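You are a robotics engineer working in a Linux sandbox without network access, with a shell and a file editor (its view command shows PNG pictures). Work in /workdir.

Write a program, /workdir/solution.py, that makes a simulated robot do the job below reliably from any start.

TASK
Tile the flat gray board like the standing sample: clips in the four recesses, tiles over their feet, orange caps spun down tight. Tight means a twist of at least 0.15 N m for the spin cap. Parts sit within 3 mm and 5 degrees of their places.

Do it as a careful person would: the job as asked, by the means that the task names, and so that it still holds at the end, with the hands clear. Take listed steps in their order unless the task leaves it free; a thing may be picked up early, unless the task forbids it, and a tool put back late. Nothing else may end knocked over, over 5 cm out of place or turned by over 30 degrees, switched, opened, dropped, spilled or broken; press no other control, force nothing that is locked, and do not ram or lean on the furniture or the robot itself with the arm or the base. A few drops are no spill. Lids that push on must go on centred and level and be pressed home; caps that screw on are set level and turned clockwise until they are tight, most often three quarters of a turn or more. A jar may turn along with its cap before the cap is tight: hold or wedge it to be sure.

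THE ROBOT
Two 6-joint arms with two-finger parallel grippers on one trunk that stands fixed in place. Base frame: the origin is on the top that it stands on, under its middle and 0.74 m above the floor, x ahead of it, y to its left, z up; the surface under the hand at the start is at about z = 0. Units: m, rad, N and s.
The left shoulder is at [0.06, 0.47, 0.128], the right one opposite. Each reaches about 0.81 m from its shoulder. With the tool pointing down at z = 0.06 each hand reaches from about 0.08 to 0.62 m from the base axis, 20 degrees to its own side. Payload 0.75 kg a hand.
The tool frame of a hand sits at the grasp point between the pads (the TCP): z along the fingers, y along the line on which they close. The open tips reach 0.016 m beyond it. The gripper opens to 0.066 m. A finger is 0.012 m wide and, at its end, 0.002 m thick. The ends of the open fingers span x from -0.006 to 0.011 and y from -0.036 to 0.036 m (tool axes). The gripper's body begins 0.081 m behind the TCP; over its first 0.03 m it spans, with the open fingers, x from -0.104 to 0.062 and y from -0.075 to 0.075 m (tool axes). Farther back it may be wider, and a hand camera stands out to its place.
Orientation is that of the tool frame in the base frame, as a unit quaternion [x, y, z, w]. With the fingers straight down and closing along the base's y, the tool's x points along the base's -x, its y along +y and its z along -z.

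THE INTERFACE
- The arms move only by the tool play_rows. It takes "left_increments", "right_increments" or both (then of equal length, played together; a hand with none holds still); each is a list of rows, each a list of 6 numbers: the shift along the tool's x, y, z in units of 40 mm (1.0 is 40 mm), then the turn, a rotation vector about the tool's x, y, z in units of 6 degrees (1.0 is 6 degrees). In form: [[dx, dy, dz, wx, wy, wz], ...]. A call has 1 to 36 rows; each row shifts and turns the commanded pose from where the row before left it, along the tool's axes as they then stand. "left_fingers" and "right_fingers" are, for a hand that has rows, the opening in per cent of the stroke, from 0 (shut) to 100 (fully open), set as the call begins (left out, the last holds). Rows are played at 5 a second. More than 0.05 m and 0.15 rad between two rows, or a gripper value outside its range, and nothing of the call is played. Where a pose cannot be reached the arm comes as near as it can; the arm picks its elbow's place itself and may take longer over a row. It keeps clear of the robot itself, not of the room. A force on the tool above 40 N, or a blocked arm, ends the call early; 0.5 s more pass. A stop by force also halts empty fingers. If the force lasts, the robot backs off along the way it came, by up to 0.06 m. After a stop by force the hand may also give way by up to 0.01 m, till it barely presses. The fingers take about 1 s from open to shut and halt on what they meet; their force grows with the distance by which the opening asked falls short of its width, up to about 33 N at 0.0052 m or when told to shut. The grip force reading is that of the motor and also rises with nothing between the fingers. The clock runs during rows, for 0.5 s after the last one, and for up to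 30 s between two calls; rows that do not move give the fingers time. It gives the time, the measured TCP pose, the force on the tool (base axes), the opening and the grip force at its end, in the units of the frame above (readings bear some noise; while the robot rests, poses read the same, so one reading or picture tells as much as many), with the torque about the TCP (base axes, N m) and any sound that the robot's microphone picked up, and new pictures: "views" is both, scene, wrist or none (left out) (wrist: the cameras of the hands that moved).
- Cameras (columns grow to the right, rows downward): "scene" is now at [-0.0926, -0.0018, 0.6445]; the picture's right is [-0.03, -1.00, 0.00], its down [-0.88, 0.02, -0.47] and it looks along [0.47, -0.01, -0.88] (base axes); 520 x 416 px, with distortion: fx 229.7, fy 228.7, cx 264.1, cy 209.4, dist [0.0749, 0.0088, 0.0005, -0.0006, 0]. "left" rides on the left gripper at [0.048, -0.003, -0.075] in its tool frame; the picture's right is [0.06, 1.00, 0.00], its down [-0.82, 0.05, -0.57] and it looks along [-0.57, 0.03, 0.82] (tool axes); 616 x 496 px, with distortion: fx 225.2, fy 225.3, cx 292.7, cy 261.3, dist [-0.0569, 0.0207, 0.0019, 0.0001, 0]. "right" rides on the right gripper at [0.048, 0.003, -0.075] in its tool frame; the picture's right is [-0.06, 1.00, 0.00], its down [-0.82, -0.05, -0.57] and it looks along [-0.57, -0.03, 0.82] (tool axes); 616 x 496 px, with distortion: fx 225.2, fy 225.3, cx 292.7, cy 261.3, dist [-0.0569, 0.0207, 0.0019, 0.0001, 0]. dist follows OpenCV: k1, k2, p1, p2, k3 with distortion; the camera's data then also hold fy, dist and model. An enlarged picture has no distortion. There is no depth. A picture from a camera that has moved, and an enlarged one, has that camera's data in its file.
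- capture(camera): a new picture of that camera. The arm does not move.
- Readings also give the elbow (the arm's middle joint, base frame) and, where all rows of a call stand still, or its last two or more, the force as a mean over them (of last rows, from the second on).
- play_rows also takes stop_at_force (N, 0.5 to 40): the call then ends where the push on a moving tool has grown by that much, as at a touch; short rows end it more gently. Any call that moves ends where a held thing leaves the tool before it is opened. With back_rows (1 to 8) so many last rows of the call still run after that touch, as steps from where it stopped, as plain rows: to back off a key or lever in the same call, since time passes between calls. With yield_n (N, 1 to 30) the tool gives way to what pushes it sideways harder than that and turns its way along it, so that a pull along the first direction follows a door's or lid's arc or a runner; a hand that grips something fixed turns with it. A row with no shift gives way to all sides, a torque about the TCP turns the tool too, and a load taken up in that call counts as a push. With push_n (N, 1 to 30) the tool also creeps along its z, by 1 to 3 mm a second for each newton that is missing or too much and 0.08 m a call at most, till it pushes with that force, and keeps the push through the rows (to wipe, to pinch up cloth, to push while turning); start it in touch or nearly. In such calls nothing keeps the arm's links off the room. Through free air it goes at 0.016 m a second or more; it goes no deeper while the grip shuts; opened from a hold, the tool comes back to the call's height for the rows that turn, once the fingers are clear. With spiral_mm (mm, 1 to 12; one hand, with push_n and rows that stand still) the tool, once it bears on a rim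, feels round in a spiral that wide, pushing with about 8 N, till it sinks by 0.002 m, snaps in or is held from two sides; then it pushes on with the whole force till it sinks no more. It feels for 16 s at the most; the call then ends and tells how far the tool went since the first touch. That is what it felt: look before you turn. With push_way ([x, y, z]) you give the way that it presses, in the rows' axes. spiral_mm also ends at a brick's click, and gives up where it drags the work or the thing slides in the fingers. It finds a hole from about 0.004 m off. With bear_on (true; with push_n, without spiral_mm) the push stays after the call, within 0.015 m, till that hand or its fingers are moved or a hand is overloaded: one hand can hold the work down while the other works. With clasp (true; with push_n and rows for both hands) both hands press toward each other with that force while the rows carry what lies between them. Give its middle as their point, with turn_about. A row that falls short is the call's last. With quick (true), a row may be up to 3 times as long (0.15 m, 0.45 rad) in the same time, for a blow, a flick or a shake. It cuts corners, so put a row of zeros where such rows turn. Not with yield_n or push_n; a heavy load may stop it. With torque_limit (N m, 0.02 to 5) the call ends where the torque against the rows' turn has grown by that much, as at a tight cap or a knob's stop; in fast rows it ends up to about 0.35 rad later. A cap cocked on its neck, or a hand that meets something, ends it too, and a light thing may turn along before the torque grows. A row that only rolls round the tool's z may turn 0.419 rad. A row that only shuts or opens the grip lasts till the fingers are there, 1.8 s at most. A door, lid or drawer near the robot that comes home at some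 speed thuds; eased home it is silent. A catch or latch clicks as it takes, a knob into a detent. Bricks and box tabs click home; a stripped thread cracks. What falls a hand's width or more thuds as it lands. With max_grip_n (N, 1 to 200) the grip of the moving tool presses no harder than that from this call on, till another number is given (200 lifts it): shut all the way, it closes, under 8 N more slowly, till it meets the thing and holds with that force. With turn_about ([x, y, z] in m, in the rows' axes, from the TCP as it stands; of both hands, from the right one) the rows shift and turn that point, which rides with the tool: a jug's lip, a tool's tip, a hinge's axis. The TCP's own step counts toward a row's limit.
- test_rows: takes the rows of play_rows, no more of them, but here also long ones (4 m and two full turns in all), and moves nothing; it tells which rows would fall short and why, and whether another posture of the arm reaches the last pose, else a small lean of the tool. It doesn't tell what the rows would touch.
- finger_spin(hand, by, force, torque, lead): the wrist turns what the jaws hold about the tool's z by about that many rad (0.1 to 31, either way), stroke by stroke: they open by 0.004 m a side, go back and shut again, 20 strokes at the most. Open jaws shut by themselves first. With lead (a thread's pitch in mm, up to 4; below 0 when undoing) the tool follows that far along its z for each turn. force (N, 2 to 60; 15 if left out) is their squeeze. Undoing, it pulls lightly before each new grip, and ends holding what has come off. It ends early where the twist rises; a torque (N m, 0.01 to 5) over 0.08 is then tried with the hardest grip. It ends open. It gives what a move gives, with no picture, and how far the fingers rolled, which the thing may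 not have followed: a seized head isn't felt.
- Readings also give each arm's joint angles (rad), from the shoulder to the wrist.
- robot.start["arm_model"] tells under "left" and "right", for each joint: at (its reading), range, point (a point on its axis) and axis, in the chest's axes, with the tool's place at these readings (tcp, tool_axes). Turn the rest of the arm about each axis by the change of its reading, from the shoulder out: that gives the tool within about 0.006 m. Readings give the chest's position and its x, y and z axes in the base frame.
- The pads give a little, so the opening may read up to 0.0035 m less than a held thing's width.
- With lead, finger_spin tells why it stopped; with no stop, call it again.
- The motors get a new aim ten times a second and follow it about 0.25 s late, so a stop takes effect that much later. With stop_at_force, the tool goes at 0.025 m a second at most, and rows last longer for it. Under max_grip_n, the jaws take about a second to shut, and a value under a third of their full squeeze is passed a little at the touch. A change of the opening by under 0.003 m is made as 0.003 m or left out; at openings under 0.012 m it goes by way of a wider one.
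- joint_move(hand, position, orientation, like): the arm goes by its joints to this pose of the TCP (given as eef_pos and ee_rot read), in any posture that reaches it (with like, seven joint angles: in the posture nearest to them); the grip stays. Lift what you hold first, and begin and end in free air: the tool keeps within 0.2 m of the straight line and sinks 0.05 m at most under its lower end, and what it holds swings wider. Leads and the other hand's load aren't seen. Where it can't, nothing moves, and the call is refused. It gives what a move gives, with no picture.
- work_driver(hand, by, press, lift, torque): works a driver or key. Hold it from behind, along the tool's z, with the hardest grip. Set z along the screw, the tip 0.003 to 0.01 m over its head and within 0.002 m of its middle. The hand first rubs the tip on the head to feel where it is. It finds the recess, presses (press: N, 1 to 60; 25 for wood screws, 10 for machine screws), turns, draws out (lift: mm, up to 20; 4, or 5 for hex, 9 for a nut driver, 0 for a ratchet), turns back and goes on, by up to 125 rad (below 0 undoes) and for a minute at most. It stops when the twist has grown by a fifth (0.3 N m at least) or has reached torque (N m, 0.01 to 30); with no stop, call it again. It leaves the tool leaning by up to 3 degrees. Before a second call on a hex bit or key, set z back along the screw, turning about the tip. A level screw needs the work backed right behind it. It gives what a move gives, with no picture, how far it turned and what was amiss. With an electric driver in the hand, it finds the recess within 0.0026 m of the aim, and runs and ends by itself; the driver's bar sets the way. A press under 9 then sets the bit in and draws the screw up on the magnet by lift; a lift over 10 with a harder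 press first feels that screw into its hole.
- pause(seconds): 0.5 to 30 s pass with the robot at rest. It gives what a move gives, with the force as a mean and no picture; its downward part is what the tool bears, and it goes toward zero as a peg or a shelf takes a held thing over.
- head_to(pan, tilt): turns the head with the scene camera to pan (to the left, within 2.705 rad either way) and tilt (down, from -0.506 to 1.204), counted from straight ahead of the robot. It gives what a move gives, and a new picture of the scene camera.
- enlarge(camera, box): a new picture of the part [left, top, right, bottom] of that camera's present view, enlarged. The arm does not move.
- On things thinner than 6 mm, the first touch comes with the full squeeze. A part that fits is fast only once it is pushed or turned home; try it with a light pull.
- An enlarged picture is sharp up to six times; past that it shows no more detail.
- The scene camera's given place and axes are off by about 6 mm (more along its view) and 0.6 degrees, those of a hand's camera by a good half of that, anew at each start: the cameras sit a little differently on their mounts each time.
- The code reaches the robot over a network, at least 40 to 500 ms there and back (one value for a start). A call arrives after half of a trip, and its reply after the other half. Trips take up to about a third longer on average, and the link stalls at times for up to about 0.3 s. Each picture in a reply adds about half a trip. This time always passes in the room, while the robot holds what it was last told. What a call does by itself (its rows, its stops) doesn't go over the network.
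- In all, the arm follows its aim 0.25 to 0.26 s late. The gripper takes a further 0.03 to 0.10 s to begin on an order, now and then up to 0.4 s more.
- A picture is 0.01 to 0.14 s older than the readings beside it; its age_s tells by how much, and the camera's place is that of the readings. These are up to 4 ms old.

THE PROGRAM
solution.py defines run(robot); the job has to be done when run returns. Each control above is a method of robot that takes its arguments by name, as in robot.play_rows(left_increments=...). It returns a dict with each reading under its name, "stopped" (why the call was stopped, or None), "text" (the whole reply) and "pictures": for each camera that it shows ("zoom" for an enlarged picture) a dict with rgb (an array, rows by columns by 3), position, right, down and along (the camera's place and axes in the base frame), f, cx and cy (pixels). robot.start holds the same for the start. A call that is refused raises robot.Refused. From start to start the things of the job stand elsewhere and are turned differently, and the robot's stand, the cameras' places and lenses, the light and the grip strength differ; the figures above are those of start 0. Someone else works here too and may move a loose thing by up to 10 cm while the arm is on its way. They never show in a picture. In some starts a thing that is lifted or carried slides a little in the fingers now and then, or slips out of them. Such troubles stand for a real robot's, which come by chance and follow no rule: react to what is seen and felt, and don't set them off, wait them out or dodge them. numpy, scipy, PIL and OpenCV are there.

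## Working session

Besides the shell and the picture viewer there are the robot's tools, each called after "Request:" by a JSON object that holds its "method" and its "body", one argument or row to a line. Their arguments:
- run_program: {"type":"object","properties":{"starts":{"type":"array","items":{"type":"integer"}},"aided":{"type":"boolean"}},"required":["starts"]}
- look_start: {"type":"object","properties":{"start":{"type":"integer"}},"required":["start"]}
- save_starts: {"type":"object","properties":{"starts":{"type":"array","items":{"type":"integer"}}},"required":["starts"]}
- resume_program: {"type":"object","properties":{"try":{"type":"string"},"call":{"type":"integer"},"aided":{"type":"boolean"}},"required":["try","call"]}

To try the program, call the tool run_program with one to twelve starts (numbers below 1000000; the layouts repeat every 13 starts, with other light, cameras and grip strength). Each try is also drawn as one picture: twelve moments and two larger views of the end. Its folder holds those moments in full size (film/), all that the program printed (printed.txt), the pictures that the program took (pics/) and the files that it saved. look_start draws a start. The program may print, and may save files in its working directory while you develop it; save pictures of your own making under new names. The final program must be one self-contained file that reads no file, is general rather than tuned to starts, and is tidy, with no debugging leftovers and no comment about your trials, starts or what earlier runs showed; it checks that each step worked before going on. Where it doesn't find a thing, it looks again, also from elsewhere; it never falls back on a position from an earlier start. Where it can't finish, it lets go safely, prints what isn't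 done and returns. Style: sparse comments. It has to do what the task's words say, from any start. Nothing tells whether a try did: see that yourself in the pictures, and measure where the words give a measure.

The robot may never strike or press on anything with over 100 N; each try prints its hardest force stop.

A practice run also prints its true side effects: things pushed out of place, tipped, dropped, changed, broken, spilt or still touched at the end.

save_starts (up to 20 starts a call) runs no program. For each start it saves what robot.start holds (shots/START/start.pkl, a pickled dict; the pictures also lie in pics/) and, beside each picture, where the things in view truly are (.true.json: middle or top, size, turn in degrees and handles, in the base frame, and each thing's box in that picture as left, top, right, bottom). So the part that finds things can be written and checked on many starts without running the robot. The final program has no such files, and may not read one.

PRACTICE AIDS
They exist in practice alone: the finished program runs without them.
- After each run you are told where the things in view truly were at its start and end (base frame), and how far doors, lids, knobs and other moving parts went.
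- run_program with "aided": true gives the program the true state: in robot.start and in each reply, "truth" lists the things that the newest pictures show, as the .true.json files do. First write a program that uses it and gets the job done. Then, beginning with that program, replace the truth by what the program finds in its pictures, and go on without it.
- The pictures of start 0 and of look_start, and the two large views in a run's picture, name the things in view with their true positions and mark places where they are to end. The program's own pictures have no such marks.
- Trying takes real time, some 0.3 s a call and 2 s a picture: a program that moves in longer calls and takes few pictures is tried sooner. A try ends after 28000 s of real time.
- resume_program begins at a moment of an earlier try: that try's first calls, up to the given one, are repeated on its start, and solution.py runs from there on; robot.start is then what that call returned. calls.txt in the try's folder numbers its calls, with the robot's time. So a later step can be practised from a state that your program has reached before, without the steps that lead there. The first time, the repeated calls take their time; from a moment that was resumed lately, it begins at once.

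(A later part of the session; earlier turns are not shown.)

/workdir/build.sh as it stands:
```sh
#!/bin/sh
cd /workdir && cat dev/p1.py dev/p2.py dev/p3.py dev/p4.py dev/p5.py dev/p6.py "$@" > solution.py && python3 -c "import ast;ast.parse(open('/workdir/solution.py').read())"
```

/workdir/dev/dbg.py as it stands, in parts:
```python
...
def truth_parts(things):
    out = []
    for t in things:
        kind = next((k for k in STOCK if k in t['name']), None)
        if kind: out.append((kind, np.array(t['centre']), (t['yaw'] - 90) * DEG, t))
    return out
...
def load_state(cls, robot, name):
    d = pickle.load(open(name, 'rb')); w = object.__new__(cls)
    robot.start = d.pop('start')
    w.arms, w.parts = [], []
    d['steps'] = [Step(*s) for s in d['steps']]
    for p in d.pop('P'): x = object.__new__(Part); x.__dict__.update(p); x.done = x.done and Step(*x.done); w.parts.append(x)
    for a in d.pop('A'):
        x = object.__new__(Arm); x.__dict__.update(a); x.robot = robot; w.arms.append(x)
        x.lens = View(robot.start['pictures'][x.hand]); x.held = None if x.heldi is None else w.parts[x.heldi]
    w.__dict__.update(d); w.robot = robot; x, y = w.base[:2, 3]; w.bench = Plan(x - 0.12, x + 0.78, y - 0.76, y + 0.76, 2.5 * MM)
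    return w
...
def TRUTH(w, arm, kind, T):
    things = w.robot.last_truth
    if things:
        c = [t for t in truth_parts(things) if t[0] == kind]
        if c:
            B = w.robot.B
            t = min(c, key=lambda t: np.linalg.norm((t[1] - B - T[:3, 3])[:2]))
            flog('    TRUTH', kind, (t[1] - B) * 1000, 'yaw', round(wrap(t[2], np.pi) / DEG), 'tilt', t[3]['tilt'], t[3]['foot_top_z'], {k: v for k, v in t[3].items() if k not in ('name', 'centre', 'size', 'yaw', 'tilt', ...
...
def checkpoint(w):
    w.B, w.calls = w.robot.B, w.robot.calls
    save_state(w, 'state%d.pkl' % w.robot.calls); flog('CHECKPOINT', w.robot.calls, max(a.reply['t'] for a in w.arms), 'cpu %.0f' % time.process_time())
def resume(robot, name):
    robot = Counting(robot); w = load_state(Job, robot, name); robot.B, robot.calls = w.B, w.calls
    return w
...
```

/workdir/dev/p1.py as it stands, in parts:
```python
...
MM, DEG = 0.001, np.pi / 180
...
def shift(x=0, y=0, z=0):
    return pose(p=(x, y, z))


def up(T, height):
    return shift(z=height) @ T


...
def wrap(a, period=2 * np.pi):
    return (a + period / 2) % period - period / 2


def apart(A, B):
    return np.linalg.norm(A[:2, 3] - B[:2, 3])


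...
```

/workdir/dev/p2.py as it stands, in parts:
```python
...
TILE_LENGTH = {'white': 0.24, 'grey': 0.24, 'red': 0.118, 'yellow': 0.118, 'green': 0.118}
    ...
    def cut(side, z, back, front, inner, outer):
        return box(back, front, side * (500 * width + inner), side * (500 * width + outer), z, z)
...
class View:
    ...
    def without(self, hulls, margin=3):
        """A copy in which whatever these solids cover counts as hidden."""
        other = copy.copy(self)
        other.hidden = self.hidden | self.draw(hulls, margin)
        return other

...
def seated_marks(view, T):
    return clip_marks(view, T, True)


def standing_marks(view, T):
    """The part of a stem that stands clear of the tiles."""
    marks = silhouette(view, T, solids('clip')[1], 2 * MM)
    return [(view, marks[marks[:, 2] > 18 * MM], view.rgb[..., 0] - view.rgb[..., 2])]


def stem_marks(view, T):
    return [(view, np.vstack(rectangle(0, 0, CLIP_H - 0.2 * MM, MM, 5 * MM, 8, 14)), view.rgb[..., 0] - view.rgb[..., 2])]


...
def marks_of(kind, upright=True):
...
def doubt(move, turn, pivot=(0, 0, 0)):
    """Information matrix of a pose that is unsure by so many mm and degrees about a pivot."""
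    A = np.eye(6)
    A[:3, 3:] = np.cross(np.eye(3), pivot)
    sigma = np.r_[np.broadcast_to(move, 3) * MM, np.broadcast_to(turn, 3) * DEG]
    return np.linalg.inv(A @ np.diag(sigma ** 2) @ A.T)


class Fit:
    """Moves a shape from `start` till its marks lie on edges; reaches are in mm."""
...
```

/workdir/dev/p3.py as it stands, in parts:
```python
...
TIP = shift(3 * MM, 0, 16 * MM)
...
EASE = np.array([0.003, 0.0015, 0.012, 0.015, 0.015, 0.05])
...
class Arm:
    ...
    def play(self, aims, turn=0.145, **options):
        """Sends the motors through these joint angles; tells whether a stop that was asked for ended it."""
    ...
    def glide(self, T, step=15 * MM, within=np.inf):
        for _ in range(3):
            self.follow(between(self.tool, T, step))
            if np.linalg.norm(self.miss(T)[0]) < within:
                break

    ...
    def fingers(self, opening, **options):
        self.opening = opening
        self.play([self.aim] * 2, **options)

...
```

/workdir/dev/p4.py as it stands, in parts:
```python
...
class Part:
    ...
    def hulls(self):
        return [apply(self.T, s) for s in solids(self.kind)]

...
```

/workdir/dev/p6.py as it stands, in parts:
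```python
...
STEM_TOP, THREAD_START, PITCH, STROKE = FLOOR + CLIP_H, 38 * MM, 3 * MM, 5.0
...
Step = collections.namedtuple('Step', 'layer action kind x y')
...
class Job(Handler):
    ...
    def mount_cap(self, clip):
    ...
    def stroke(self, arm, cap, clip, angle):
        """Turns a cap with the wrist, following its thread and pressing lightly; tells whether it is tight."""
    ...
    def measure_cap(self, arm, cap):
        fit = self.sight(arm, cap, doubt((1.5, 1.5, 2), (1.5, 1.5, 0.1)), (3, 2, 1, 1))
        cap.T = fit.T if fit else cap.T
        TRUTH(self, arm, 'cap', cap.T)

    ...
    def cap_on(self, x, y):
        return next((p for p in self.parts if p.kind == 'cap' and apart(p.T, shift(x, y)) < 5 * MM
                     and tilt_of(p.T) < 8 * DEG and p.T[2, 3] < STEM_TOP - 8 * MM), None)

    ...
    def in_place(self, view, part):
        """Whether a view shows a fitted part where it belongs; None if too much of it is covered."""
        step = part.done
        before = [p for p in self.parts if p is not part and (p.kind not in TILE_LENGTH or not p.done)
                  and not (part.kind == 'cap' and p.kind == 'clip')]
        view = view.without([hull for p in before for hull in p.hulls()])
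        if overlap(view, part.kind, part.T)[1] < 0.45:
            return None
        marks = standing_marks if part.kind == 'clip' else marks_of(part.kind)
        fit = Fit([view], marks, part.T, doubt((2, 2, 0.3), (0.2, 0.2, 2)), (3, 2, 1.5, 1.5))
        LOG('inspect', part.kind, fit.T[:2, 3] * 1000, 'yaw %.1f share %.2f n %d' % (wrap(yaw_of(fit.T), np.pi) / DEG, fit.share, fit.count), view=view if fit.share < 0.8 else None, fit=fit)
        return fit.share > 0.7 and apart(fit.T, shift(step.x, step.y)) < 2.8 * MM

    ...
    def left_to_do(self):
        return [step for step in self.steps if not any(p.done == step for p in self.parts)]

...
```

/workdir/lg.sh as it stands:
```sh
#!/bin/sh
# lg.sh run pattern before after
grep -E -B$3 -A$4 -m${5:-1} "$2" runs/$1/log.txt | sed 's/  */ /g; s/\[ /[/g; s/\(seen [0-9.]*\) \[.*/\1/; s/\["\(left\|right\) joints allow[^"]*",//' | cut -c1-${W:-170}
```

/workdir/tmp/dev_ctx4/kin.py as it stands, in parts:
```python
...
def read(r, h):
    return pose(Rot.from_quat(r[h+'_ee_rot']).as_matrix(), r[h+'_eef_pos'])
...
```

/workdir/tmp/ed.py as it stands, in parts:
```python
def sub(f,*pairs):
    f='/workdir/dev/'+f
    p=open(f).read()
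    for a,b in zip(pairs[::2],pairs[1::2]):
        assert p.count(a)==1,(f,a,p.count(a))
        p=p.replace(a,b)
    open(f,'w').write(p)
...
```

View /workdir/tmp/m.png

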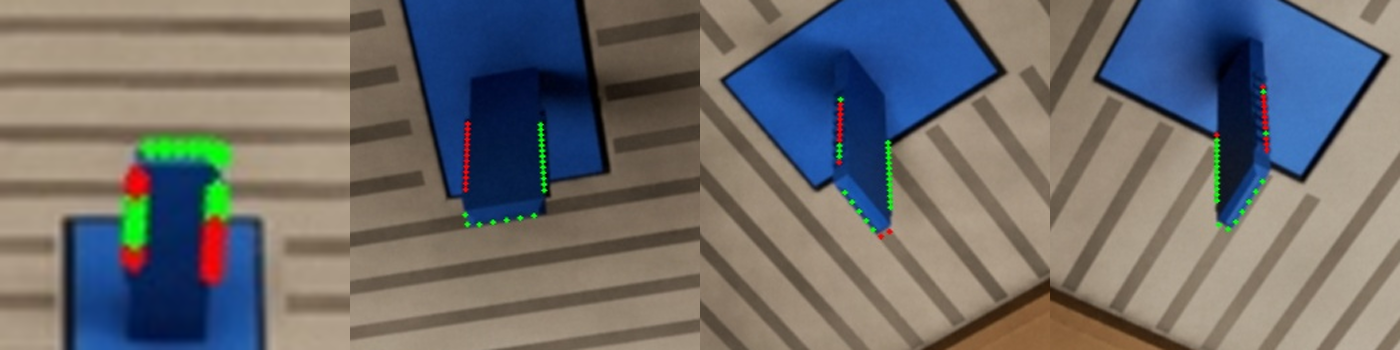

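```bash
cd /workdir; cat > tmp/fl.sh <<'EOF'
#!/bin/sh
grep -E -A1 "CHAOS|fallen|TROUBLE|clear |drag |aside|EASE|DISPL|trace" runs/$1/log.txt | grep -E "CHAOS|fallen|TROUBLE|clear |drag |aside|EASE|DISPL|trace|TRUTH" | sed 's/  */ /g; s/\[ /[/g; s/{}.*//; s/the commanded.*//; s/\([0-9]\)\.[0-9]*\([] ]\)/\1\2/; s/\([0-9]\)\.[0-9]*\([] ]\)/\1\2/; s/\([0-9]\)\.[0-9]*\(\]\)/\1\2/' | awk '{k=$0; sub(/^#[0-9]*/,"",k); if(k!=p) print; p=k}' | cut -c1-130
EOF
chmod +x tmp/fl.sh; tmp/fl.sh 025_start4 | grep -v "dropped on"
```

```text
 CHAOS clip [31 -68 109]
 trace clip [-9 -77]
#19 fallen clip [-18 -77 27] tilt 100 share 0.83 n 255 colour 0.96 agree 0.81
 TRUTH clip [1 -70 24] yaw -33 tilt 101 [0.005, 0.042] 
 clear clip [-18 -77 27] tilt 100 left tool tilt 35
 aside clip [-0 -200 7] tilt 36
 CHAOS clip [-2 -206 109]
 trace clip [28 -187]
#28 fallen clip [40 -188 0] tilt 0 share 1.00 n 208 colour 0.96 agree 0.95
 TRUTH clip [40 -189 22] yaw -5 tilt 0 [0.0, 0.043] 
 TROUBLE a clip did not sit down in its recess
 clear clip [-31 -69 15] tilt 1 left tool tilt 1
 aside clip [-180 -80 0] tilt 0
 TROUBLE stopped in row 24 (right hand): the held thing left the tool; 
 trace red [-156 -94]
#77 fallen red [-151 -96 8] tilt 18 share 0.83 n 293 colour 0.86 agree 0.63
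 TRUTH red [-153 -97 14] yaw -20 tilt 17 [0.0, 0.028] 
 CHAOS yellow [-11 -57 99]
 trace yellow [-49 -137]
#93 fallen yellow [-56 -134 21] tilt 1 share 0.82 n 238 colour 0.92 agree 0.79
 TRUTH yellow [-56 -135 27] yaw -17 tilt 0 [0.022, 0.032] 
 clear yellow [-56 -134 21] tilt 0 right tool tilt 0
 aside yellow [-60 -220 0] tilt 0
 TROUBLE stopped in row 12 (right hand): the held thing left the tool; 
 trace yellow [-66 -217]
#106 fallen yellow [-62 -218 0.9 ] tilt 2 share 0.89 n 316 colour 0.98 agree 0.76
 TRUTH yellow [-61 -219 5] yaw -89 tilt 0 [0.0, 0.01] 
 CHAOS yellow [-7 -94 97]
 trace yellow [-16 -149]
#121 fallen yellow [-28 -148 18] tilt 19 share 0.82 n 270 colour 0.98 agree 0.84
 TRUTH yellow [-28 -150 23] yaw -51 tilt 18 [0.0, 0.047] 
 clear yellow [-28 -148 18] tilt 19 right tool tilt 19
 aside yellow [-20 -220 0] tilt 0
 TROUBLE stopped in row 4 (right hand): the held thing left the tool; 
 trace yellow [-21 -164]
#134 fallen yellow [-26 -162 14] tilt 18 share 0.73 n 260 colour 0.98 agree 0.85
 TRUTH yellow [-25 -164 19] yaw -67 tilt 17 [0.0, 0.039] 
 clear yellow [-26 -162 14] tilt 18 right tool tilt 16
 aside yellow [-20 -220 0] tilt 0
 CHAOS white [74 -2 85]
 trace white [33 2]
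#175 fallen white [-1 3 56] tilt 1 share 0.88 n 363 colour 0.97 agree 0.44
 TRUTH white [-1 3 61] yaw 9 tilt 0 [0.056, 0.066] 
 clear white [-1 3 56] tilt 0 left tool tilt 0
 aside white [-200 0 0] tilt 0
 CHAOS white [-201 -4 98]
 trace white [-184 -4]
#182 fallen white [-180 -2 -1] tilt 1 share 1.00 n 523 colour 0.95 agree 0.51
 TRUTH white [-180 -3 5] yaw 1 tilt 0 [0.0, 0.01] 
 CHAOS cap [64 52 103]
 trace cap [78 65]
#221 fallen cap [71 62 26] tilt 1 share 0.91 n 163 colour 0.88 agree 0.60
 TRUTH cap [72 62 39] yaw 24 tilt 0 [0.026, 0.052] 
 clear cap [71 62 26] tilt 0 left tool tilt 0
 aside cap [-100 200 0] tilt 0
 CHAOS cap [-18 -81 96]
 trace cap [20 -309]
#256 fallen cap [28 -311 18] tilt 100 share 0.84 n 173 colour 0.99 agree 0.90
 TRUTH cap [17 -310 16] yaw -40 tilt 99 [-0.008, 0.04] 
 clear cap [28 -311 18] tilt 100 right tool tilt 35
 TROUBLE a cap part is no longer in its place
 trace cap [20 -309]
#294 fallen cap [28 -310 18] tilt 99 share 0.87 n 180 colour 0.98 agree 0.90
 TRUTH cap [17 -310 16] yaw -40 tilt 99 [-0.008, 0.04] 
 clear cap [28 -310 18] tilt 99 right tool tilt 35
 aside cap [60 -300 8] tilt 30
 trace cap [45 -297]
#304 fallen cap [59 -301 0] tilt 0 share 0.85 n 148 colour 0.92 agree 0.84
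 TRUTH cap [60 -302 13] yaw -72 tilt 0 [0.0, 0.026] 
 TROUBLE a cap part is no longer in its place
 trace cap [60 -369]
#309 fallen cap [71 -375 0] tilt 1 share 0.79 n 139 colour 0.91 agree 0.85
 TRUTH cap [73 -377 13] yaw -81 tilt 0 [0.0, 0.026] 
```

```bash
cd /workdir; W=150 ./lg.sh 025_start4 "TROUBLE a cap part" 3 0 1; W=150 ./lg.sh 025_start4 "TROUBLE a clip did" 12 0 1; echo; for s in 12 7; do W=150 ./lg.sh 025_start$s "TROUBLE a .* slipped|TROUBLE no clear" 5 0 3; done
```

```text
 clear cap [28.59 -311.11 18.51] tilt 100 right tool tilt 35
#292 sight cap False [-0.03 -0.62 -0.72 0.69 0.31 -0.02] share 0.80 n 57 colour 0.85 seen 1.00
#293 sight cap False [0.29 0.29 0.53 -0.48 -0.14 0.05] share 0.58 n 41 colour 0.65 seen 1.00
 TROUBLE a cap part is no longer in its place
CHECKPOINT 207 414.2 cpu 30
 STEP 0 seat_clip clip -0.031 -0.07
 fetch clip [-228.25 -425.78 -0. ] right direct [-31.3 -70. 13.6] lean 22 y 0 cost 4.3
#39 sight clip False [0.81 0.43 2.23 0.06 -0.01 -0.01] share 1.00 n 60 colour 1.00 seen 1.00
#40 sight clip False [0.05 -0.17 -0.08 0.06 0. 0.12] share 1.00 n 60 colour 0.99 seen 1.00
 grasp r c213 t 424.6 [-227.34 -424.07 26.76] [0.31 1.06 0.36 0.87 -0.19 -0.03] F [0.4 1.6 1.1] w 40.3 
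#41 sight clip True [-0.05 -0.28 -1.15 -0.02 0. -0.13] share 1.00 n 30 colour 0.98 seen 0.39
#42 sight clip True [0. 0.08 -2. 0.37 0. -0.05] share 1.00 n 30 colour 0.99 seen 0.38
 aligned r c226 t 445.2 [-32.61 -71.66 18.81] [-1.31 -1.66 -1.29 -1.4 1.07 -0.08] F [-0.5 -2.8 -2. ] w 1.2 
 sunk r c232 t 451.5 [-31.05 -69.7 14.32] [0.25 0.3 0.72 0.58 -0.21 -0.07] F [2.8 1.7 5.3] w 1.2 
#43 sight clip False [-0.29 -0.45 1.44 0.56 -0.09 -0.18] share 1.00 n 48 colour 0.98 seen 1.00
 TRUTH clip [-31. -70. 35.] yaw 0 tilt 0 [0.013, 0.056] {} est [-31.01 -69.55 15.04] -0.2
 TROUBLE a clip did not sit down in its recess

 clear clip [-168.19 0.14 16.9 ] tilt 113 right tool tilt 20
#29 sight clip False [-0.23 -0.13 -0.03 -0.22 0.78 0.35] share 0.83 n 82 colour 0.83 seen 1.00
#30 sight clip False [1.53 0.01 -0.6 0.14 0.14 0.11] share 0.79 n 80 colour 0.74 seen 1.00
 grasp r c190 t 328.3 [-180.24 -1.72 3.84] [0.9 -1.02 -1.44 -0.36 -0.58 -0.06] F [0. 0.2 1.2] w 30.4 
#31 sight clip True [9.61 3.8 9.21 0.52 -24.87 0.1 ] share 0.43 n 15 colour 0.03 seen 0.38
 TROUBLE a clip part slipped
--
 fetch red [-46.04 -428.79 0. ] right direct [-0.17 60.5 16. ] lean 0 y -17 cost 4.2
#217 sight red False [0.98 1.28 0.72 0.77 -0.27 -0.09] share 1.00 n 118 colour 0.64 seen 1.00
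#218 sight red False [-0.19 -0.41 -0.33 0.21 0.01 0.02] share 0.97 n 114 colour 0.55 seen 1.00
 grasp r c817 t 1332.8 [-30.72 -427.2 3.5 ] [-0.77 0.65 0.91 0.07 0.21 -0.1 ] F [0.1 0. 1.5] w 66.0 
#219 sight red True [-0.12 -0.67 -1.45 1.22 0.01 0.09] share 0.49 n 42 colour 0.46 seen 0.62
 TROUBLE a red part slipped
--
 fetch red [79.71 -278.64 0. ] right direct [-0.17 60.5 16. ] lean 0 y -17 cost 4.3
#230 sight red False [0.48 1.49 0.88 -0.12 -0.19 0.46] share 0.97 n 114 colour 0.76 seen 1.00
#231 sight red False [-0.14 0.11 -0.4 -0.04 -0.25 -0.19] share 0.93 n 106 colour 0.70 seen 0.88
 grasp r c851 t 1390.2 [79.06 -263.78 3.39] [-0.21 -0.49 0.36 0.03 0.09 0.07] F [-2.6 -2.5 0.3] w 66.0 
#232 sight red True [0.19 -2.07 -1.27 0.77 -0.02 0.09] share 0.72 n 61 colour 0.72 seen 0.74
 TROUBLE no clear way for the right hand
 clear clip [-61.59 189.47 12.54] tilt 100 left tool tilt 35
#31 sight clip False [0.05 -1.56 -0.59 0.18 1. -0.42] share 0.75 n 77 colour 0.35 seen 1.00
#32 sight clip False [-0.04 0.04 -0.2 -0.09 -0.29 2.25] share 0.74 n 70 colour 0.32 seen 0.97
 grasp l c185 t 362.4 [-50.62 196.14 5.92] [-0.49 -0.32 0.87 0.02 0.12 0.09] F [-2.3 2.5 0.6] w 29.7 
#33 sight clip True [-0.28 2.02 2.11 -1.63 0.07 0.96] share 1.00 n 17 colour 0.23 seen 0.07
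 TROUBLE a clip part slipped
--
 fetch red [-39.98 -429.47 0. ] right direct [0.55 60.5 16. ] lean 7 y -17 cost 4.4
#413 sight red False [1.81 1.2 1.47 1.17 -0.12 -0.27] share 1.00 n 118 colour 0.47 seen 1.00
#414 sight red False [-0.39 -0.45 -0.08 0.22 -0.06 -0.08] share 1.00 n 118 colour 0.48 seen 1.00
 grasp r c1486 t 2646.6 [-24.76 -422.67 4.26] [0.14 0.56 0.06 0.12 -0.46 0.07] F [1.8 0.7 -0.4] w 66.1 
#415 sight red True [0.01 0.39 -1.85 2.44 0.01 0.16] share 0.55 n 49 colour 0.46 seen 0.87
 TROUBLE a red part slipped
```

```bash
cd /workdir; grep -E "ALL|EASE|twist|pushed|beside|TRUTH white|STEP cap" runs/025_start12/log.txt | tail -42 | sed 's/  */ /g; s/\[ /[/g; s/tilt.*est/est/' | cut -c1-140
```

```text
 TRUTH white [63. 0. 21.] yaw 1 est [62.32 -0.28 16. ] 1.3
 twist [-0.13, 0.12, 0.2, 0.22, 0.23, 0.23, 0.23, 0.24, 0.32, 0.26]
 ALL r(-1,61)-1 y(0,-60)-4 w(-65,0)-1 w(63,0)1 c(31,-70)0 c(-31,-70)-4 c(30,70)-4 c(-31,70)0
 TRUTH white [-65. 0. 21.] yaw -1 est [-63.76 0.46 16. ] -1.2
 twist [-0.2, 0.15, 0.28, 0.21, 0.28, 0.25]
 ALL r(-1,61)0 y(0,-59)-3 w(-65,0)-1 w(63,0)1 c(31,-70)-2 c(-31,-70)-3 c(30,70)-3 c(-31,70)0
 TRUTH white [63. 0. 21.] yaw 1 est [63.6 0.05 16. ] 1.2
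 twist [-0.24, 0.03, 0.36, 0.35]
 ALL r(0,61)-1 y(0,-59)-3 w(-64,0)-1 w(64,0)1 c(31,-70)-2 c(-31,-70)-3 c(31,70)-3 c(-31,70)-4
 TRUTH white [-64. 0. 21.] yaw -1 est [-64.4 0.34 16. ] -1.2
 EASE OFF
 beside l c1721 t 2749.8 [-96.88 -1.45 20.36] [0.52 -1.78 0.86 -0.24 0.1 0.1 ] F [-0.1 1. 0.8] w 66.0 
 pushed l c1722 t 2750.9 [-93.1 1.27 16.43] [-2.9 0.93 -3.07 0.31 0.24 -0.11] F [-1.5 3.2 1.6] w 66.0 
 pushed l c1723 t 2751.7 [-92.86 1.28 17.66] [-2.66 0.94 -1.84 0.63 0.22 -0.05] F [-2.2 4. -0.8] w 66.0 
 pushed l c1724 t 2752.7 [-92.95 0.75 18.19] [-2.75 0.41 -1.31 0.73 -0.03 -0.36] F [-3.6 5. -1.3] w 66.0 
 pushed l c1725 t 2753.5 [-92.6 -0.34 19.45] [-2.4 -0.68 -0.05 0.64 -0.43 -0.53] F [-4.6 7.6 -1.2] w 66.0 
 pushed l c1726 t 2754.4 [-92.39 -0.63 19.55] [-2.19 -0.97 0.05 0.76 -0.77 -0.35] F [-4.8 6.6 -0.9] w 66.0 
 pushed l c1727 t 2755.3 [-92.19 -0.73 19.65] [-1.99 -1.07 0.15 0.76 -0.77 -0.35] F [-5.1 4.9 -0.8] w 66.0 
 TRUTH white [-64. 0. 21.] yaw -2 est [-63.31 0.04 16. ] -1.6
 beside l c1736 t 2763.6 [-96.71 0.01 19.21] [-0.4 -0.03 -0.29 -0.08 -0.07 0.02] F [0. -1.1 1.4] w 66.0 
 pushed l c1737 t 2764.6 [-92.06 0.46 17.72] [-1.86 0.41 -1.78 0.37 0.16 0. ] F [-1.7 4.8 -0.9] w 66.0 
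 pushed l c1738 t 2765.5 [-92.02 0.31 17.69] [-1.82 0.27 -1.81 0.46 0.07 -0.07] F [-1.5 0.3 -1.7] w 66.0 
 pushed l c1739 t 2766.3 [-92.02 0.26 17.8 ] [-1.82 0.21 -1.7 0.47 0.07 -0.15] F [-1.9 1.8 -1.8] w 66.0 
 pushed l c1740 t 2767.2 [-92.13 0.3 18.53] [-1.93 0.26 -0.97 0.55 0.15 -0.13] F [-3.1 2.5 -1.4] w 66.0 
 pushed l c1741 t 2768.1 [-92.09 0.35 19.84] [-1.89 0.31 0.34 0.7 -0.2 -0.19] F [-4. 5.3 -2.3] w 66.0 
 pushed l c1742 t 2768.9 [-91.91 -0.51 20.25] [-1.71 -0.55 0.75 0.6 -0.44 -0.2 ] F [-1.8 0.8 1.1] w 66.0 
 TRUTH white [-63. 0. 21.] yaw -2 est [-62.97 0.12 16. ] -1.8
 twist [-0.16, 0.15, 0.26, 0.25]
 ALL r(0,61)0 y(0,-59)-3 w(-63,0)-2 w(64,0)1 c(31,-70)-2 c(-30,-70)-3 c(31,70)-3 c(-31,70)-3
 TRUTH white [-63. 0. 21.] yaw -2 est [-63.81 0.1 16. ] -1.8
 EASE OFF
 beside l c1774 t 2819.9 [-97.97 0.43 18.9 ] [-1.16 0.33 -0.6 0.67 0.29 0.05] F [-1.4 3.8 -0.4] w 66.0 
 pushed l c1775 t 2821.2 [-92.15 0.14 20.34] [-1.95 0.03 0.84 0.33 -0.09 -0.4 ] F [-0.4 0.7 0.5] w 66.0 
 pushed l c1776 t 2822.0 [-91.91 -0.94 20.37] [-1.71 -1.04 0.87 0.16 -0.24 -0.42] F [-2.5 0.9 1.4] w 66.0 
 pushed l c1777 t 2822.9 [-91.86 -1.17 20.21] [-1.66 -1.27 0.71 0.14 -0.41 -0.42] F [-2.6 3.1 0.8] w 66.0 
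 pushed l c1778 t 2823.7 [-91.77 -1.26 20.21] [-1.57 -1.36 0.71 0.12 -0.41 -0.26] F [-3.1 2.5 0.7] w 66.0 
 pushed l c1779 t 2824.6 [-91.89 -1.33 20.21] [-1.69 -1.43 0.71 0.07 -0.41 0.22] F [-3.8 5.1 0.5] w 66.0 
 pushed l c1780 t 2825.4 [-91.69 -1.33 20.26] [-1.49 -1.43 0.76 0.24 -0.91 -0.17] F [-2. 0.8 2.2] w 66.0 
 TRUTH white [-63. 0. 21.] yaw -2 est [-62.97 -0.08 16. ] -1.7
 twist [-0.23, 0.08, 0.31, 0.22, 0.31, 0.3]
 ALL r(-1,61)-1 y(0,-59)-3 w(-63,0)-2 w(63,0)1 c(31,-70)-1 c(-30,-70)-3 c(30,70)-3 c(-31,70)-4
 TRUTH white [-63. 0. 21.] yaw -2 est [-63.71 0.06 16. ] -1.8
```

```bash
cd /workdir; grep -A1 CHECKPOINT runs/024_start2/log.txt | grep -B1 cap_clip | grep CHECK; grep -A1 "turned" runs/024_start2/log.txt | grep -v "turned\|--" | sed 's/  */ /g' | head -14 | tr '\n' ';'
cat > tmp/e4.py <<'EOF'
from ed import *
sub('dbg.py',
"    d['steps'] = [Step(*s) for s in d['steps']]\n    for p in d.pop('P'): x = object.__new__(Part); x.__dict__.update(p); x.done = x.done and Step(*x.done); w.parts.append(x)\n",
"    conv = lambda s: Step(*s) if len(s) == 5 else Step(['seat_clip', 'lay_half', 'lay_long', 'cap_clip'].index(s[0]), *s)\n    d['steps'] = [conv(s) for s in d['steps']]; d['wanted'] = {s.kind for s in d['steps']}; d['faults'] = []\n    for p in d.pop('P'): x = object.__new__(Part); x.__dict__.update(p); x.done = x.done and conv(x.done); w.parts.append(x)\n")
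cut('p2.py','def standing_marks(','def stem_marks(','''def standing_marks(tiles):
    """What is to be seen of a seated clip among these tiles."""
    def marks(view, T):
        (around, rim, image), (above, stem, _) = seated_marks(view, T)
        return [(around.without(tiles), rim, image), (above, stem[stem[:, 2] > 18 * MM], image)]
    return marks


''')
sub('p6.py',"        marks = standing_marks if part.kind == 'clip' else marks_of(part.kind)\n        fit = Fit([view], marks, part.T, doubt((2, 2, 0.3), (0.2, 0.2, 2)), (3, 2, 1.5, 1.5))\n",
"        tiles = [hull for p in self.parts if p.kind in TILE_LENGTH for hull in p.hulls()]\n        marks = standing_marks(tiles) if part.kind == 'clip' else marks_of(part.kind)\n        fit = Fit([view], marks, part.T, doubt((2, 2, 0.3), (0.2, 0.2, 2)), (3, 2, 1.5, 1.5), 5)\n",
"fit.share > 0.7 and apart","fit.share > 0.6 and apart")
EOF
cd tmp; python3 e4.py; cd ..; cat > dev/x10.py <<'EOF'
def tiles(w, arm, clip):
    r = w.robot.capture(camera='scene'); r2 = w.robot.capture(camera=arm.hand)
    out = {}
    for k, c, y, t in truth_parts(r['truth'] + r2['truth']):
        c = (c - w.robot.B) * 1000
        if abs(c[0]) < 100 and abs(c[1]) < 100 and (k in TILE_LENGTH or np.hypot(*(c[:2] - clip.T[:2, 3] * 1000)) < 10):
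            out[k[:2] + str(np.sign(round(c[0] / 50)))] = '%s(%d,%d,%d)%d' % (k[:2], round(c[0]), round(c[1]), round(c[2]), round(wrap(y, np.pi if k != 'cap' else 2 * np.pi) / DEG))
    return ' '.join(out[k] for k in sorted(out))
def run(robot):
    w = resume(robot, '/workdir/runs/024_start2/state366.pkl')
    step = w.left_to_do()[0]; x, y = step.x, step.y
    clip = min((p for p in w.parts if p.kind == 'clip'), key=lambda p: apart(p.T, shift(x, y)))
    cap = w.mount_cap(clip)
    arm = min(w.arms, key=lambda a: apart(a.shoulder, cap.T))
    for _ in range(10):
        w.stroke(arm, cap, clip, STROKE if cap.T[2, 3] > 0.0315 else 2.0)
        w.measure_cap(arm, cap)
        print('z', cap.T[2, 3], tiles(w, arm, clip))
        if cap.T[2, 3] < 0.0275: break
    checkpoint(w); print('call', w.robot.calls)
    axis, roll = np.array([0, 0, TIP[2, 3]]), np.eye(6)[5]
    arm.play([np.r_[arm.aim[:5], a] for a in np.linspace(arm.aim[5], -2.6, 14)[1:]], 0.41)
    arm.fingers(0)
    for k in range(110):
        M = arm.reply[arm.hand + '_torque'][2]
        arm.play([arm.aim + roll * (0.12 if M < 0.06 else 0.02)] * 2)
        M = arm.reply[arm.hand + '_torque'][2]
        if M > 0.05 or k % 5 == 0: print(k, 'aim %.3f q %.3f M %.2f' % (arm.aim[5], arm.q[5], M), arm.force, tiles(w, arm, clip) if k % 2 == 0 else '')
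        if M > 0.5 or arm.aim[5] > 2.7: break
EOF
./build.sh dev/dbg.py dev/x10.py; python3 tmp/names.py
```

```text
CHECKPOINT 296 421.0 cpu 24
CHECKPOINT 371 550.4 cpu 26
CHECKPOINT 461 699.0 cpu 29
CHECKPOINT 540 827.9 cpu 30
 2.491003738120635 [-0.22, -0.11, 0.04]; 2.484483622040025 [-0.06, -0.02, 0.02]; 2.480823963075456 [0.01, 0.01, 0.01]; 2.478077728802811 [0.11, 0.07, 0.02]; 2.482990096434572 [0.1, 0.19, 0.08]; -2.0043065345230615 [0.03, 0.1, -0.3]; 2.4880038252644052 [0.09, 0.06, 0.07]; 2.483275980153739 [0.01, -0.01, 0.02]; 2.4867638068985185 [0.02, -0.06, -0.04]; 2.491409355446722 [-0.03, 0.02, 0.04]; 2.4863322812516877 [0.32, 0.04, 0.1]; -2.1486399729047525 [-0.11, -0.24, -0.17]; 2.4889338760221795 [0.2, 0.13, 0.04]; 2.4818337566707576 [0.15, 0.15, 0.04];undefined set()
self attrs undefined set()
unused ['st', 'truth_of', 'report', 'run', 'seat_clip', 'lay_half', 'lay_long', 'cap_clip', 'prepare', 'work', 'MOVES']
```

```bash
cd /workdir; sed -i 's/state366/state371/' dev/x10.py; ./build.sh dev/dbg.py dev/x10.py
```

```text
(no output)
```

Request:
{"method": "resume_program", "body": {
  "try": "024_start2",
  "call": 371,
  "aided": true
}}

```text
start 2: the program ran to its end; ended at 749 s after 178 calls; force stops 0; side effects: tl cap3 is still touched; picture: runs/026_start2/film.png
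truly, at the start (base frame, m): red half tile middle [0.195, -0.383, 0.005], turned 105.0 degrees; yellow half tile middle [0.247, -0.134, 0.005], turned 1.0 degrees; white long tile middle [0.079, 0.264, 0.005], turned -5.0 degrees; white long tile middle [0.485, 0.396, 0.005], turned -84.0 degrees; leveling clip middle [0.183, 0.132, 0.022], turned -47.0 degrees; leveling clip middle [0.351, -0.07, 0.022], turned 120.0 degrees; leveling clip middle [0.352, -0.124, 0.022], turned 101.0 degrees; leveling clip middle [0.641, -0.268, 0.022], turned -7.0 degrees; spin cap middle [0.453, 0.045, 0.013], turned 152.0 degrees; spin cap middle [0.111, -0.111, 0.013], turned 0.0 degrees; spin cap middle [0.593, -0.132, 0.013], turned 104.0 degrees; spin cap middle [0.476, -0.276, 0.013], turned -14.0 degrees; green half tile middle [0.255, -0.215, 0.005], turned 0.0 degrees; grey long tile middle [0.325, 0.41, 0.005], turned -90.0 degrees
truly, at the end (base frame, m): red half tile middle [0.32, 0.162, 0.021], turned -90.0 degrees; yellow half tile middle [0.32, 0.039, 0.022], turned 89.0 degrees; white long tile middle [0.258, 0.101, 0.021], turned -90.0 degrees; white long tile middle [0.381, 0.1, 0.021], turned -91.0 degrees; leveling clip middle [0.289, 0.171, 0.035], turned 90.0 degrees; leveling clip middle [0.35, 0.03, 0.035], turned 89.0 degrees; leveling clip middle [0.289, 0.03, 0.035], turned 86.0 degrees; spin cap middle [0.453, 0.045, 0.013], turned 152.0 degrees; spin cap middle [0.35, 0.17, 0.039], turned 15.0 degrees; spin cap middle [0.593, -0.132, 0.013], turned 104.0 degrees; spin cap middle [0.289, 0.03, 0.04], turned -33.0 degrees; green half tile middle [0.255, -0.215, 0.005], turned 0.0 degrees; grey long tile middle [0.325, 0.41, 0.005], turned -90.0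 degrees
32,-70,35)-3 re(0,62,21)0 wh(-62,1,21)0 wh(61,0,21)-1 ye(0,-61,22)-1
21 aim -1.360 q -1.368 M 0.13 [ 1.7 -2.2  0.3] 
22 aim -1.340 q -1.349 M 0.09 [ 2.3 -2.1  1.3] ca(-32,-70,40)-100 cl(-32,-70,35)-4 re(0,62,21)0 wh(-62,1,21)0 wh(61,0,21)-1 ye(0,-61,22)-1
23 aim -1.320 q -1.326 M 0.12 [ 1.2 -2.3  0.7] 
24 aim -1.300 q -1.307 M 0.12 [-0.2  0.   0.1] ca(-32,-70,40)-103 cl(-32,-70,36)-4 re(0,62,21)0 wh(-62,1,21)0 wh(61,0,21)-1 ye(0,-61,22)-1
25 aim -1.280 q -1.289 M 0.10 [ 1.3 -1.9  0.6] 
26 aim -1.260 q -1.271 M 0.10 [ 0.6 -2.2  0.7] ca(-32,-70,40)-104 cl(-32,-70,35)-4 re(0,62,21)0 wh(-62,1,21)0 wh(61,0,21)-1 ye(0,-61,22)-1
27 aim -1.240 q -1.252 M 0.16 [-0.9  0.5  0.9] 
28 aim -1.220 q -1.228 M 0.15 [ 1.3 -2.2  0.4] ca(-32,-70,40)-107 cl(-32,-70,36)-4 re(0,62,21)0 wh(-62,1,21)0 wh(61,0,21)-1 ye(0,-61,22)-1
29 aim -1.200 q -1.213 M 0.14 [-0.7  0.3 -0.4] 
30 aim -1.180 q -1.195 M 0.16 [ 0.9 -2.3  2.7] ca(-31,-70,40)-109 cl(-31,-70,35)-4 re(0,62,21)0 wh(-62,1,21)0 wh(61,0,21)-1 ye(0,-61,22)-1
31 aim -1.160 q -1.173 M 0.14 [-0.6  0.6  0.4] 
32 aim -1.140 q -1.161 M 0.18 [-1.5  1.9  0.7] ca(-32,-70,40)-111 cl(-31,-70,36)-4 re(0,62,21)0 wh(-62,1,21)0 wh(61,0,21)-1 ye(0,-61,22)-1
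33 aim -1.120 q -1.142 M 0.22 [ 1.6 -1.4  0.3] 
34 aim -1.100 q -1.119 M 0.27 [ 0.4 -2.3  0.1] ca(-31,-70,40)-113 cl(-31,-70,35)-4 re(0,62,21)0 wh(-62,1,21)0 wh(61,0,21)-1 ye(0,-61,22)-1
35 aim -1.080 q -1.108 M 0.33 [-0.9  2.   0.3] 
36 aim -1.060 q -1.093 M 0.28 [-0.1  2.  -0.2] ca(-31,-70,40)-114 cl(-31,-70,35)-4 re(0,62,21)0 wh(-62,1,21)0 wh(61,0,21)-1 ye(0,-61,22)-1
37 aim -1.040 q -1.067 M 0.35 [ 0.8 -2.2  0.9] 
38 aim -1.020 q -1.055 M 0.36 [-0.1 -0.8 -0.7] ca(-31,-70,40)-116 cl(-31,-70,35)-4 re(0,62,21)0 wh(-62,1,21)0 wh(61,0,21)-1 ye(0,-61,22)-1
39 aim -1.000 q -1.036 M 0.37 [ 1.1 -1.5  0.1] 
40 aim -0.980 q -1.020 M 0.41 [ 0.7 -2.2  0.2] ca(-31,-70,40)-118 cl(-31,-70,35)-4 re(0,62,21)0 wh(-62,1,21)0 wh(61,0,21)-1 ye(0,-61,22)-1
41 aim -0.960 q -0.999 M 0.39 [-1.5  0.1  0.5] 
42 aim -0.940 q -0.985 M 0.41 [-1.1  0.   0.4] ca(-31,-70,40)-120 cl(-31,-70,35)-4 re(0,62,21)0 wh(-62,1,21)0 wh(61,0,21)-1 ye(0,-61,22)-1
43 aim -0.920 q -0.971 M 0.46 [-0.6  1.2  0.3] 
44 aim -0.900 q -0.950 M 0.46 [ 0.9 -2.3  2. ] ca(-31,-70,40)-121 cl(-31,-70,35)-4 re(0,62,21)0 wh(-62,1,21)0 wh(61,0,21)-1 ye(0,-61,22)-1
45 aim -0.880 q -0.931 M 0.49 [-0.4  0.4 -0.1] 
46 aim -0.860 q -0.914 M 0.52 [-1.5  1.2 -0.6] ca(-31,-70,40)-123 cl(-31,-70,35)-4 re(0,62,21)0 wh(-62,1,21)0 wh(61,0,21)-1 ye(0,-61,22)-1
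```

```bash
cd /workdir; head -30 runs/026_start2/printed.txt | sed 's/re(0,62,21)0//; s/  */ /g' | cut -c1-150; grep -E "turned|twist" runs/026_start2/log.txt | cut -c1-120
```

```text
z 0.03651148282409127 ca(-31,-70,49)-26 cl(-31,-70,35)-3 re(-1,62,21)0 wh(-62,1,21)0 wh(61,0,21)-1 ye(-1,-60,21)-1
z 0.03408025977170776 ca(-31,-70,46)45 cl(-31,-70,35)-2 re(-1,62,21)0 wh(-62,1,21)0 wh(61,0,21)-1 ye(0,-61,21)-1
z 0.031849240406771166 ca(-31,-70,44)121 cl(-31,-70,35)-3 re(-1,62,21)0 wh(-62,1,21)0 wh(61,0,21)-1 ye(0,-60,21)-1
z 0.02962353349935351 ca(-31,-70,41)-164 cl(-31,-70,35)-3 re(-1,62,21)0 wh(-62,1,21)0 wh(61,0,21)-1 ye(0,-61,21)0
z 0.028184365916726115 ca(-31,-71,40)83 cl(-31,-71,35)0 wh(-62,1,21)0 wh(61,0,21)-1 ye(0,-61,21)-1
z 0.027047815801987778 ca(-31,-70,39)-30 cl(-31,-70,35)-2 wh(-62,1,21)0 wh(61,0,21)-1 ye(0,-61,21)-1
call 460
0 aim -2.480 q -2.483 M 0.01 [-0.1 1.2 0.6] ca(-32,-70,40)-36 cl(-31,-70,35)-3 wh(-62,1,21)0 wh(61,0,21)-1 ye(0,-61,21)0
5 aim -1.880 q -1.887 M 0.09 [ 1. -1.8 3. ] 
7 aim -1.740 q -1.749 M 0.08 [ 1.3 -1.8 0. ] 
8 aim -1.720 q -1.725 M 0.10 [ 0.7 -1.9 0. ] ca(-32,-70,40)-79 cl(-32,-70,35)-3 wh(-62,1,21)0 wh(61,0,21)-1 ye(0,-61,22)-1
9 aim -1.700 q -1.708 M 0.10 [ 1.2 -1.1 3.4] 
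10 aim -1.680 q -1.677 M 0.06 [-1.2 2.1 0.4] ca(-32,-70,39)-81 cl(-32,-70,35)-3 wh(-62,1,21)0 wh(61,0,21)-1 ye(-1,-61,22)0
11 aim -1.660 q -1.667 M 0.10 [ 1.2 -2.6 2.1] 
13 aim -1.520 q -1.529 M 0.11 [-0.7 0.4 0.4] 
14 aim -1.500 q -1.507 M 0.08 [0.4 0.7 0.2] ca(-32,-70,40)-91 cl(-32,-70,35)-3 wh(-62,1,21)0 wh(61,0,21)-1 ye(0,-61,22)-1
15 aim -1.480 q -1.494 M 0.16 [-0.8 0.5 -0.1] 
16 aim -1.460 q -1.468 M 0.11 [ 0.8 -2.2 0.8] ca(-32,-70,40)-93 cl(-32,-70,35)-3 wh(-62,1,21)0 wh(61,0,21)-1 ye(0,-61,22)-1
17 aim -1.440 q -1.446 M 0.11 [ 0.7 -1.7 1.8] 
18 aim -1.420 q -1.426 M 0.12 [ 0.8 1.2 -0.3] ca(-32,-70,40)-96 cl(-32,-70,35)-3 wh(-62,1,21)0 wh(61,0,21)-1 ye(0,-61,22)-1
19 aim -1.400 q -1.399 M 0.08 [ 1.6 -1. 0.8] 
20 aim -1.380 q -1.390 M 0.09 [-0.8 0.6 -0.1] ca(-32,-70,40)-98 cl(-32,-70,35)-3 wh(-62,1,21)0 wh(61,0,21)-1 ye(0,-61,22)-1
21 aim -1.360 q -1.368 M 0.13 [ 1.7 -2.2 0.3] 
22 aim -1.340 q -1.349 M 0.09 [ 2.3 -2.1 1.3] ca(-32,-70,40)-100 cl(-32,-70,35)-4 wh(-62,1,21)0 wh(61,0,21)-1 ye(0,-61,22)-1
23 aim -1.320 q -1.326 M 0.12 [ 1.2 -2.3 0.7] 
24 aim -1.300 q -1.307 M 0.12 [-0.2 0. 0.1] ca(-32,-70,40)-103 cl(-32,-70,36)-4 wh(-62,1,21)0 wh(61,0,21)-1 ye(0,-61,22)-1
25 aim -1.280 q -1.289 M 0.10 [ 1.3 -1.9 0.6] 
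26 aim -1.260 q -1.271 M 0.10 [ 0.6 -2.2 0.7] ca(-32,-70,40)-104 cl(-32,-70,35)-4 wh(-62,1,21)0 wh(61,0,21)-1 ye(0,-61,22)-1
27 aim -1.240 q -1.252 M 0.16 [-0.9 0.5 0.9] 
28 aim -1.220 q -1.228 M 0.15 [ 1.3 -2.2 0.4] ca(-32,-70,40)-107 cl(-32,-70,36)-4 wh(-62,1,21)0 wh(61,0,21)-1 ye(0,-61,22)-1
    turned l c407 t 611.7 [-31.71 -69.33  50.69]  F [0.  1.3 2.8] w 27.2 
    turned l c417 t 627.1 [-30.17 -69.91  47.57]  F [-0.6  1.4  0.2] w 25.6 
    turned l c427 t 642.8 [-31.51 -69.5   45.03]  F [ 0.2 -0.6  2. ] w 26.8 
    turned l c436 t 657.4 [-30.26 -69.63  42.86]  F [-0.5 -0.7  0.3] w 27.2 
    turned l c447 t 673.9 [-30.09 -69.35  41.02]  F [-1.3  3.5  0.7] w 25.2 
    turned l c456 t 688.5 [-30.61 -69.37  40.43]  F [ 0.1  1.2 -0.1] w 27.2 
```

```bash
cd /workdir; python3 - <<'EOF'
s=open('dev/x10.py').read()
head=s[:s.index('def run')]
open('dev/x11.py','w').write(head+'''def run(robot):
    w = resume(robot, '/workdir/runs/026_start2/state460.pkl')
    step = w.left_to_do()[0]; x, y = step.x, step.y
    clip = min((p for p in w.parts if p.kind == 'clip'), key=lambda p: apart(p.T, shift(x, y)))
    cap = w.cap_on(x, y)
    arm = min(w.arms, key=lambda a: apart(a.shoulder, cap.T))
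    axis, roll = np.array([0, 0, TIP[2, 3]]), np.eye(6)[5]
    arm.play([np.r_[arm.aim[:5], a] for a in np.linspace(arm.aim[5], -2.6, 14)[1:]], 0.41)
    arm.fingers(0)
    arm.play([arm.aim + roll * a for a in np.linspace(0, 1.3, 12)])
    for k in range(26):
        arm.play([arm.aim + roll * 0.05] * 2)
        M = arm.reply[arm.hand + '_torque'][2]
        print(k, 'q %.3f M %.2f' % (arm.q[5], M), tiles(w, arm, clip) if k % 3 == 0 else '', [l for l in arm.reply['text'].split('\\n') if 'crack' in l or 'sound' in l])
    arm.fingers(0.04); arm.glide(up(arm.tool, 0.05))
''')
EOF
./build.sh dev/dbg.py dev/x11.py; for s in 1 5 7 8 9; do echo $s $(grep -A14 CHECKPOINT runs/024_start$s/log.txt | grep -E "CHECK|STEP cap_clip|STEP lay_long" | grep -B1 -E "cap_clip|lay_long white -" | grep CHECK | head -2 | cut -d' ' -f3); done
```

```text
1 370.6 419.9
5 415.8 465.6
7 441.3
8 426.4 488.8
9 459.2
```

Request:
{"method": "resume_program", "body": {
  "try": "026_start2",
  "call": 460,
  "aided": true
}}

```text
start 2: the program ran to its end; ended at 730 s after 49 calls; force stops 0; side effects: none; picture: runs/027_start2/film.png
truly, at the start (base frame, m): red half tile middle [0.195, -0.383, 0.005], turned 105.0 degrees; yellow half tile middle [0.247, -0.134, 0.005], turned 1.0 degrees; white long tile middle [0.079, 0.264, 0.005], turned -5.0 degrees; white long tile middle [0.485, 0.396, 0.005], turned -84.0 degrees; leveling clip middle [0.183, 0.132, 0.022], turned -47.0 degrees; leveling clip middle [0.351, -0.07, 0.022], turned 120.0 degrees; leveling clip middle [0.352, -0.124, 0.022], turned 101.0 degrees; leveling clip middle [0.641, -0.268, 0.022], turned -7.0 degrees; spin cap middle [0.453, 0.045, 0.013], turned 152.0 degrees; spin cap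 middle [0.111, -0.111, 0.013], turned 0.0 degrees; spin cap middle [0.593, -0.132, 0.013], turned 104.0 degrees; spin cap middle [0.476, -0.276, 0.013], turned -14.0 degrees; green half tile middle [0.255, -0.215, 0.005], turned 0.0 degrees; grey long tile middle [0.325, 0.41, 0.005], turned -90.0 degrees
truly, at the end (base frame, m): red half tile middle [0.32, 0.162, 0.021], turned -90.0 degrees; yellow half tile middle [0.32, 0.038, 0.021], turned 89.0 degrees; white long tile middle [0.259, 0.101, 0.021], turned -90.0 degrees; white long tile middle [0.382, 0.1, 0.021], turned -91.0 degrees; leveling clip middle [0.289, 0.171, 0.035], turned 90.0 degrees; leveling clip middle [0.29, 0.03, 0.035], turned 86.0 degrees; spin cap middle [0.35, 0.17, 0.039], turned 16.0 degrees; spin cap middle [0.593, -0.132, 0.013], turned 104.0 degrees; spin cap middle [0.29, 0.03, 0.039], turned -50.0 degrees; green half tile middle [0.255, -0.215, 0.005], turned 0.0 degrees; grey long tile middle [0.325, 0.41, 0.005], turned -90.0 degrees
0 q -1.268 M 0.14 ca(-32,-70,40)-104 cl(-31,-70,35)-3 re(0,62,21)0 wh(-62,1,21)0 wh(61,0,21)-1 ye(0,-61,22)-1 []
1 q -1.217 M 0.20  []
2 q -1.170 M 0.22  []
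3 q -1.131 M 0.27 ca(-32,-70,40)-112 cl(-31,-70,36)-3 re(0,62,21)0 wh(-62,1,22)0 wh(61,0,21)-1 ye(0,-61,22)-1 []
4 q -1.087 M 0.32  []
5 q -1.046 M 0.39  []
6 q -0.995 M 0.44 ca(-32,-70,40)-119 cl(-31,-70,36)-3 re(0,62,21)0 wh(-62,1,22)0 wh(61,0,21)-1 ye(0,-61,22)-1 []
7 q -0.956 M 0.51  []
8 q -0.909 M 0.53  []
9 q -0.861 M 0.58 ca(-31,-70,40)-125 cl(-31,-70,36)-4 re(0,62,21)0 wh(-62,1,22)0 wh(61,0,21)-1 ye(0,-61,22)-1 []
10 q -0.821 M 0.58  []
11 q -0.773 M 0.63  []
12 q -0.719 M 0.63 ca(-31,-70,40)-129 cl(-31,-70,36)-4 re(0,62,21)0 wh(-62,1,21)0 wh(61,0,21)-1 ye(0,-61,22)-1 []
13 q -0.670 M 0.65  []
14 q -0.622 M 0.63  []
15 q -0.568 M 0.61 ca(-31,-70,39)-130 cl(-31,-70,35)-4 re(0,62,21)0 wh(-61,1,21)0 wh(61,0,21)-1 ye(0,-61,21)-1 []
16 q -0.514 M 0.61  []
17 q -0.455 M 0.46  []
18 q -0.435 M 0.75 ca(-31,-70,39)-131 cl(-31,-70,35)-4 re(0,62,21)0 wh(-61,1,21)0 wh(62,0,21)-1 ye(0,-62,21)-1 []
19 q -0.390 M 0.85  []
20 q -0.352 M 0.90  []
21 q -0.304 M 0.97 ca(-31,-70,39)-138 cl(-31,-70,35)-4 re(0,62,21)0 wh(-61,1,21)0 wh(62,0,21)-1 ye(0,-62,21)-1 []
22 q -0.262 M 0.99  []
23 q -0.142 M 0.38  []
24 q -0.109 M 0.57 ca(-30,-70,39)-140 cl(-30,-70,35)-4 re(0,62,21)0 wh(-61,1,21)0 wh(62,0,21)-1 ye(0,-62,21)-1 []
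25 q -0.065 M 0.57  []
```

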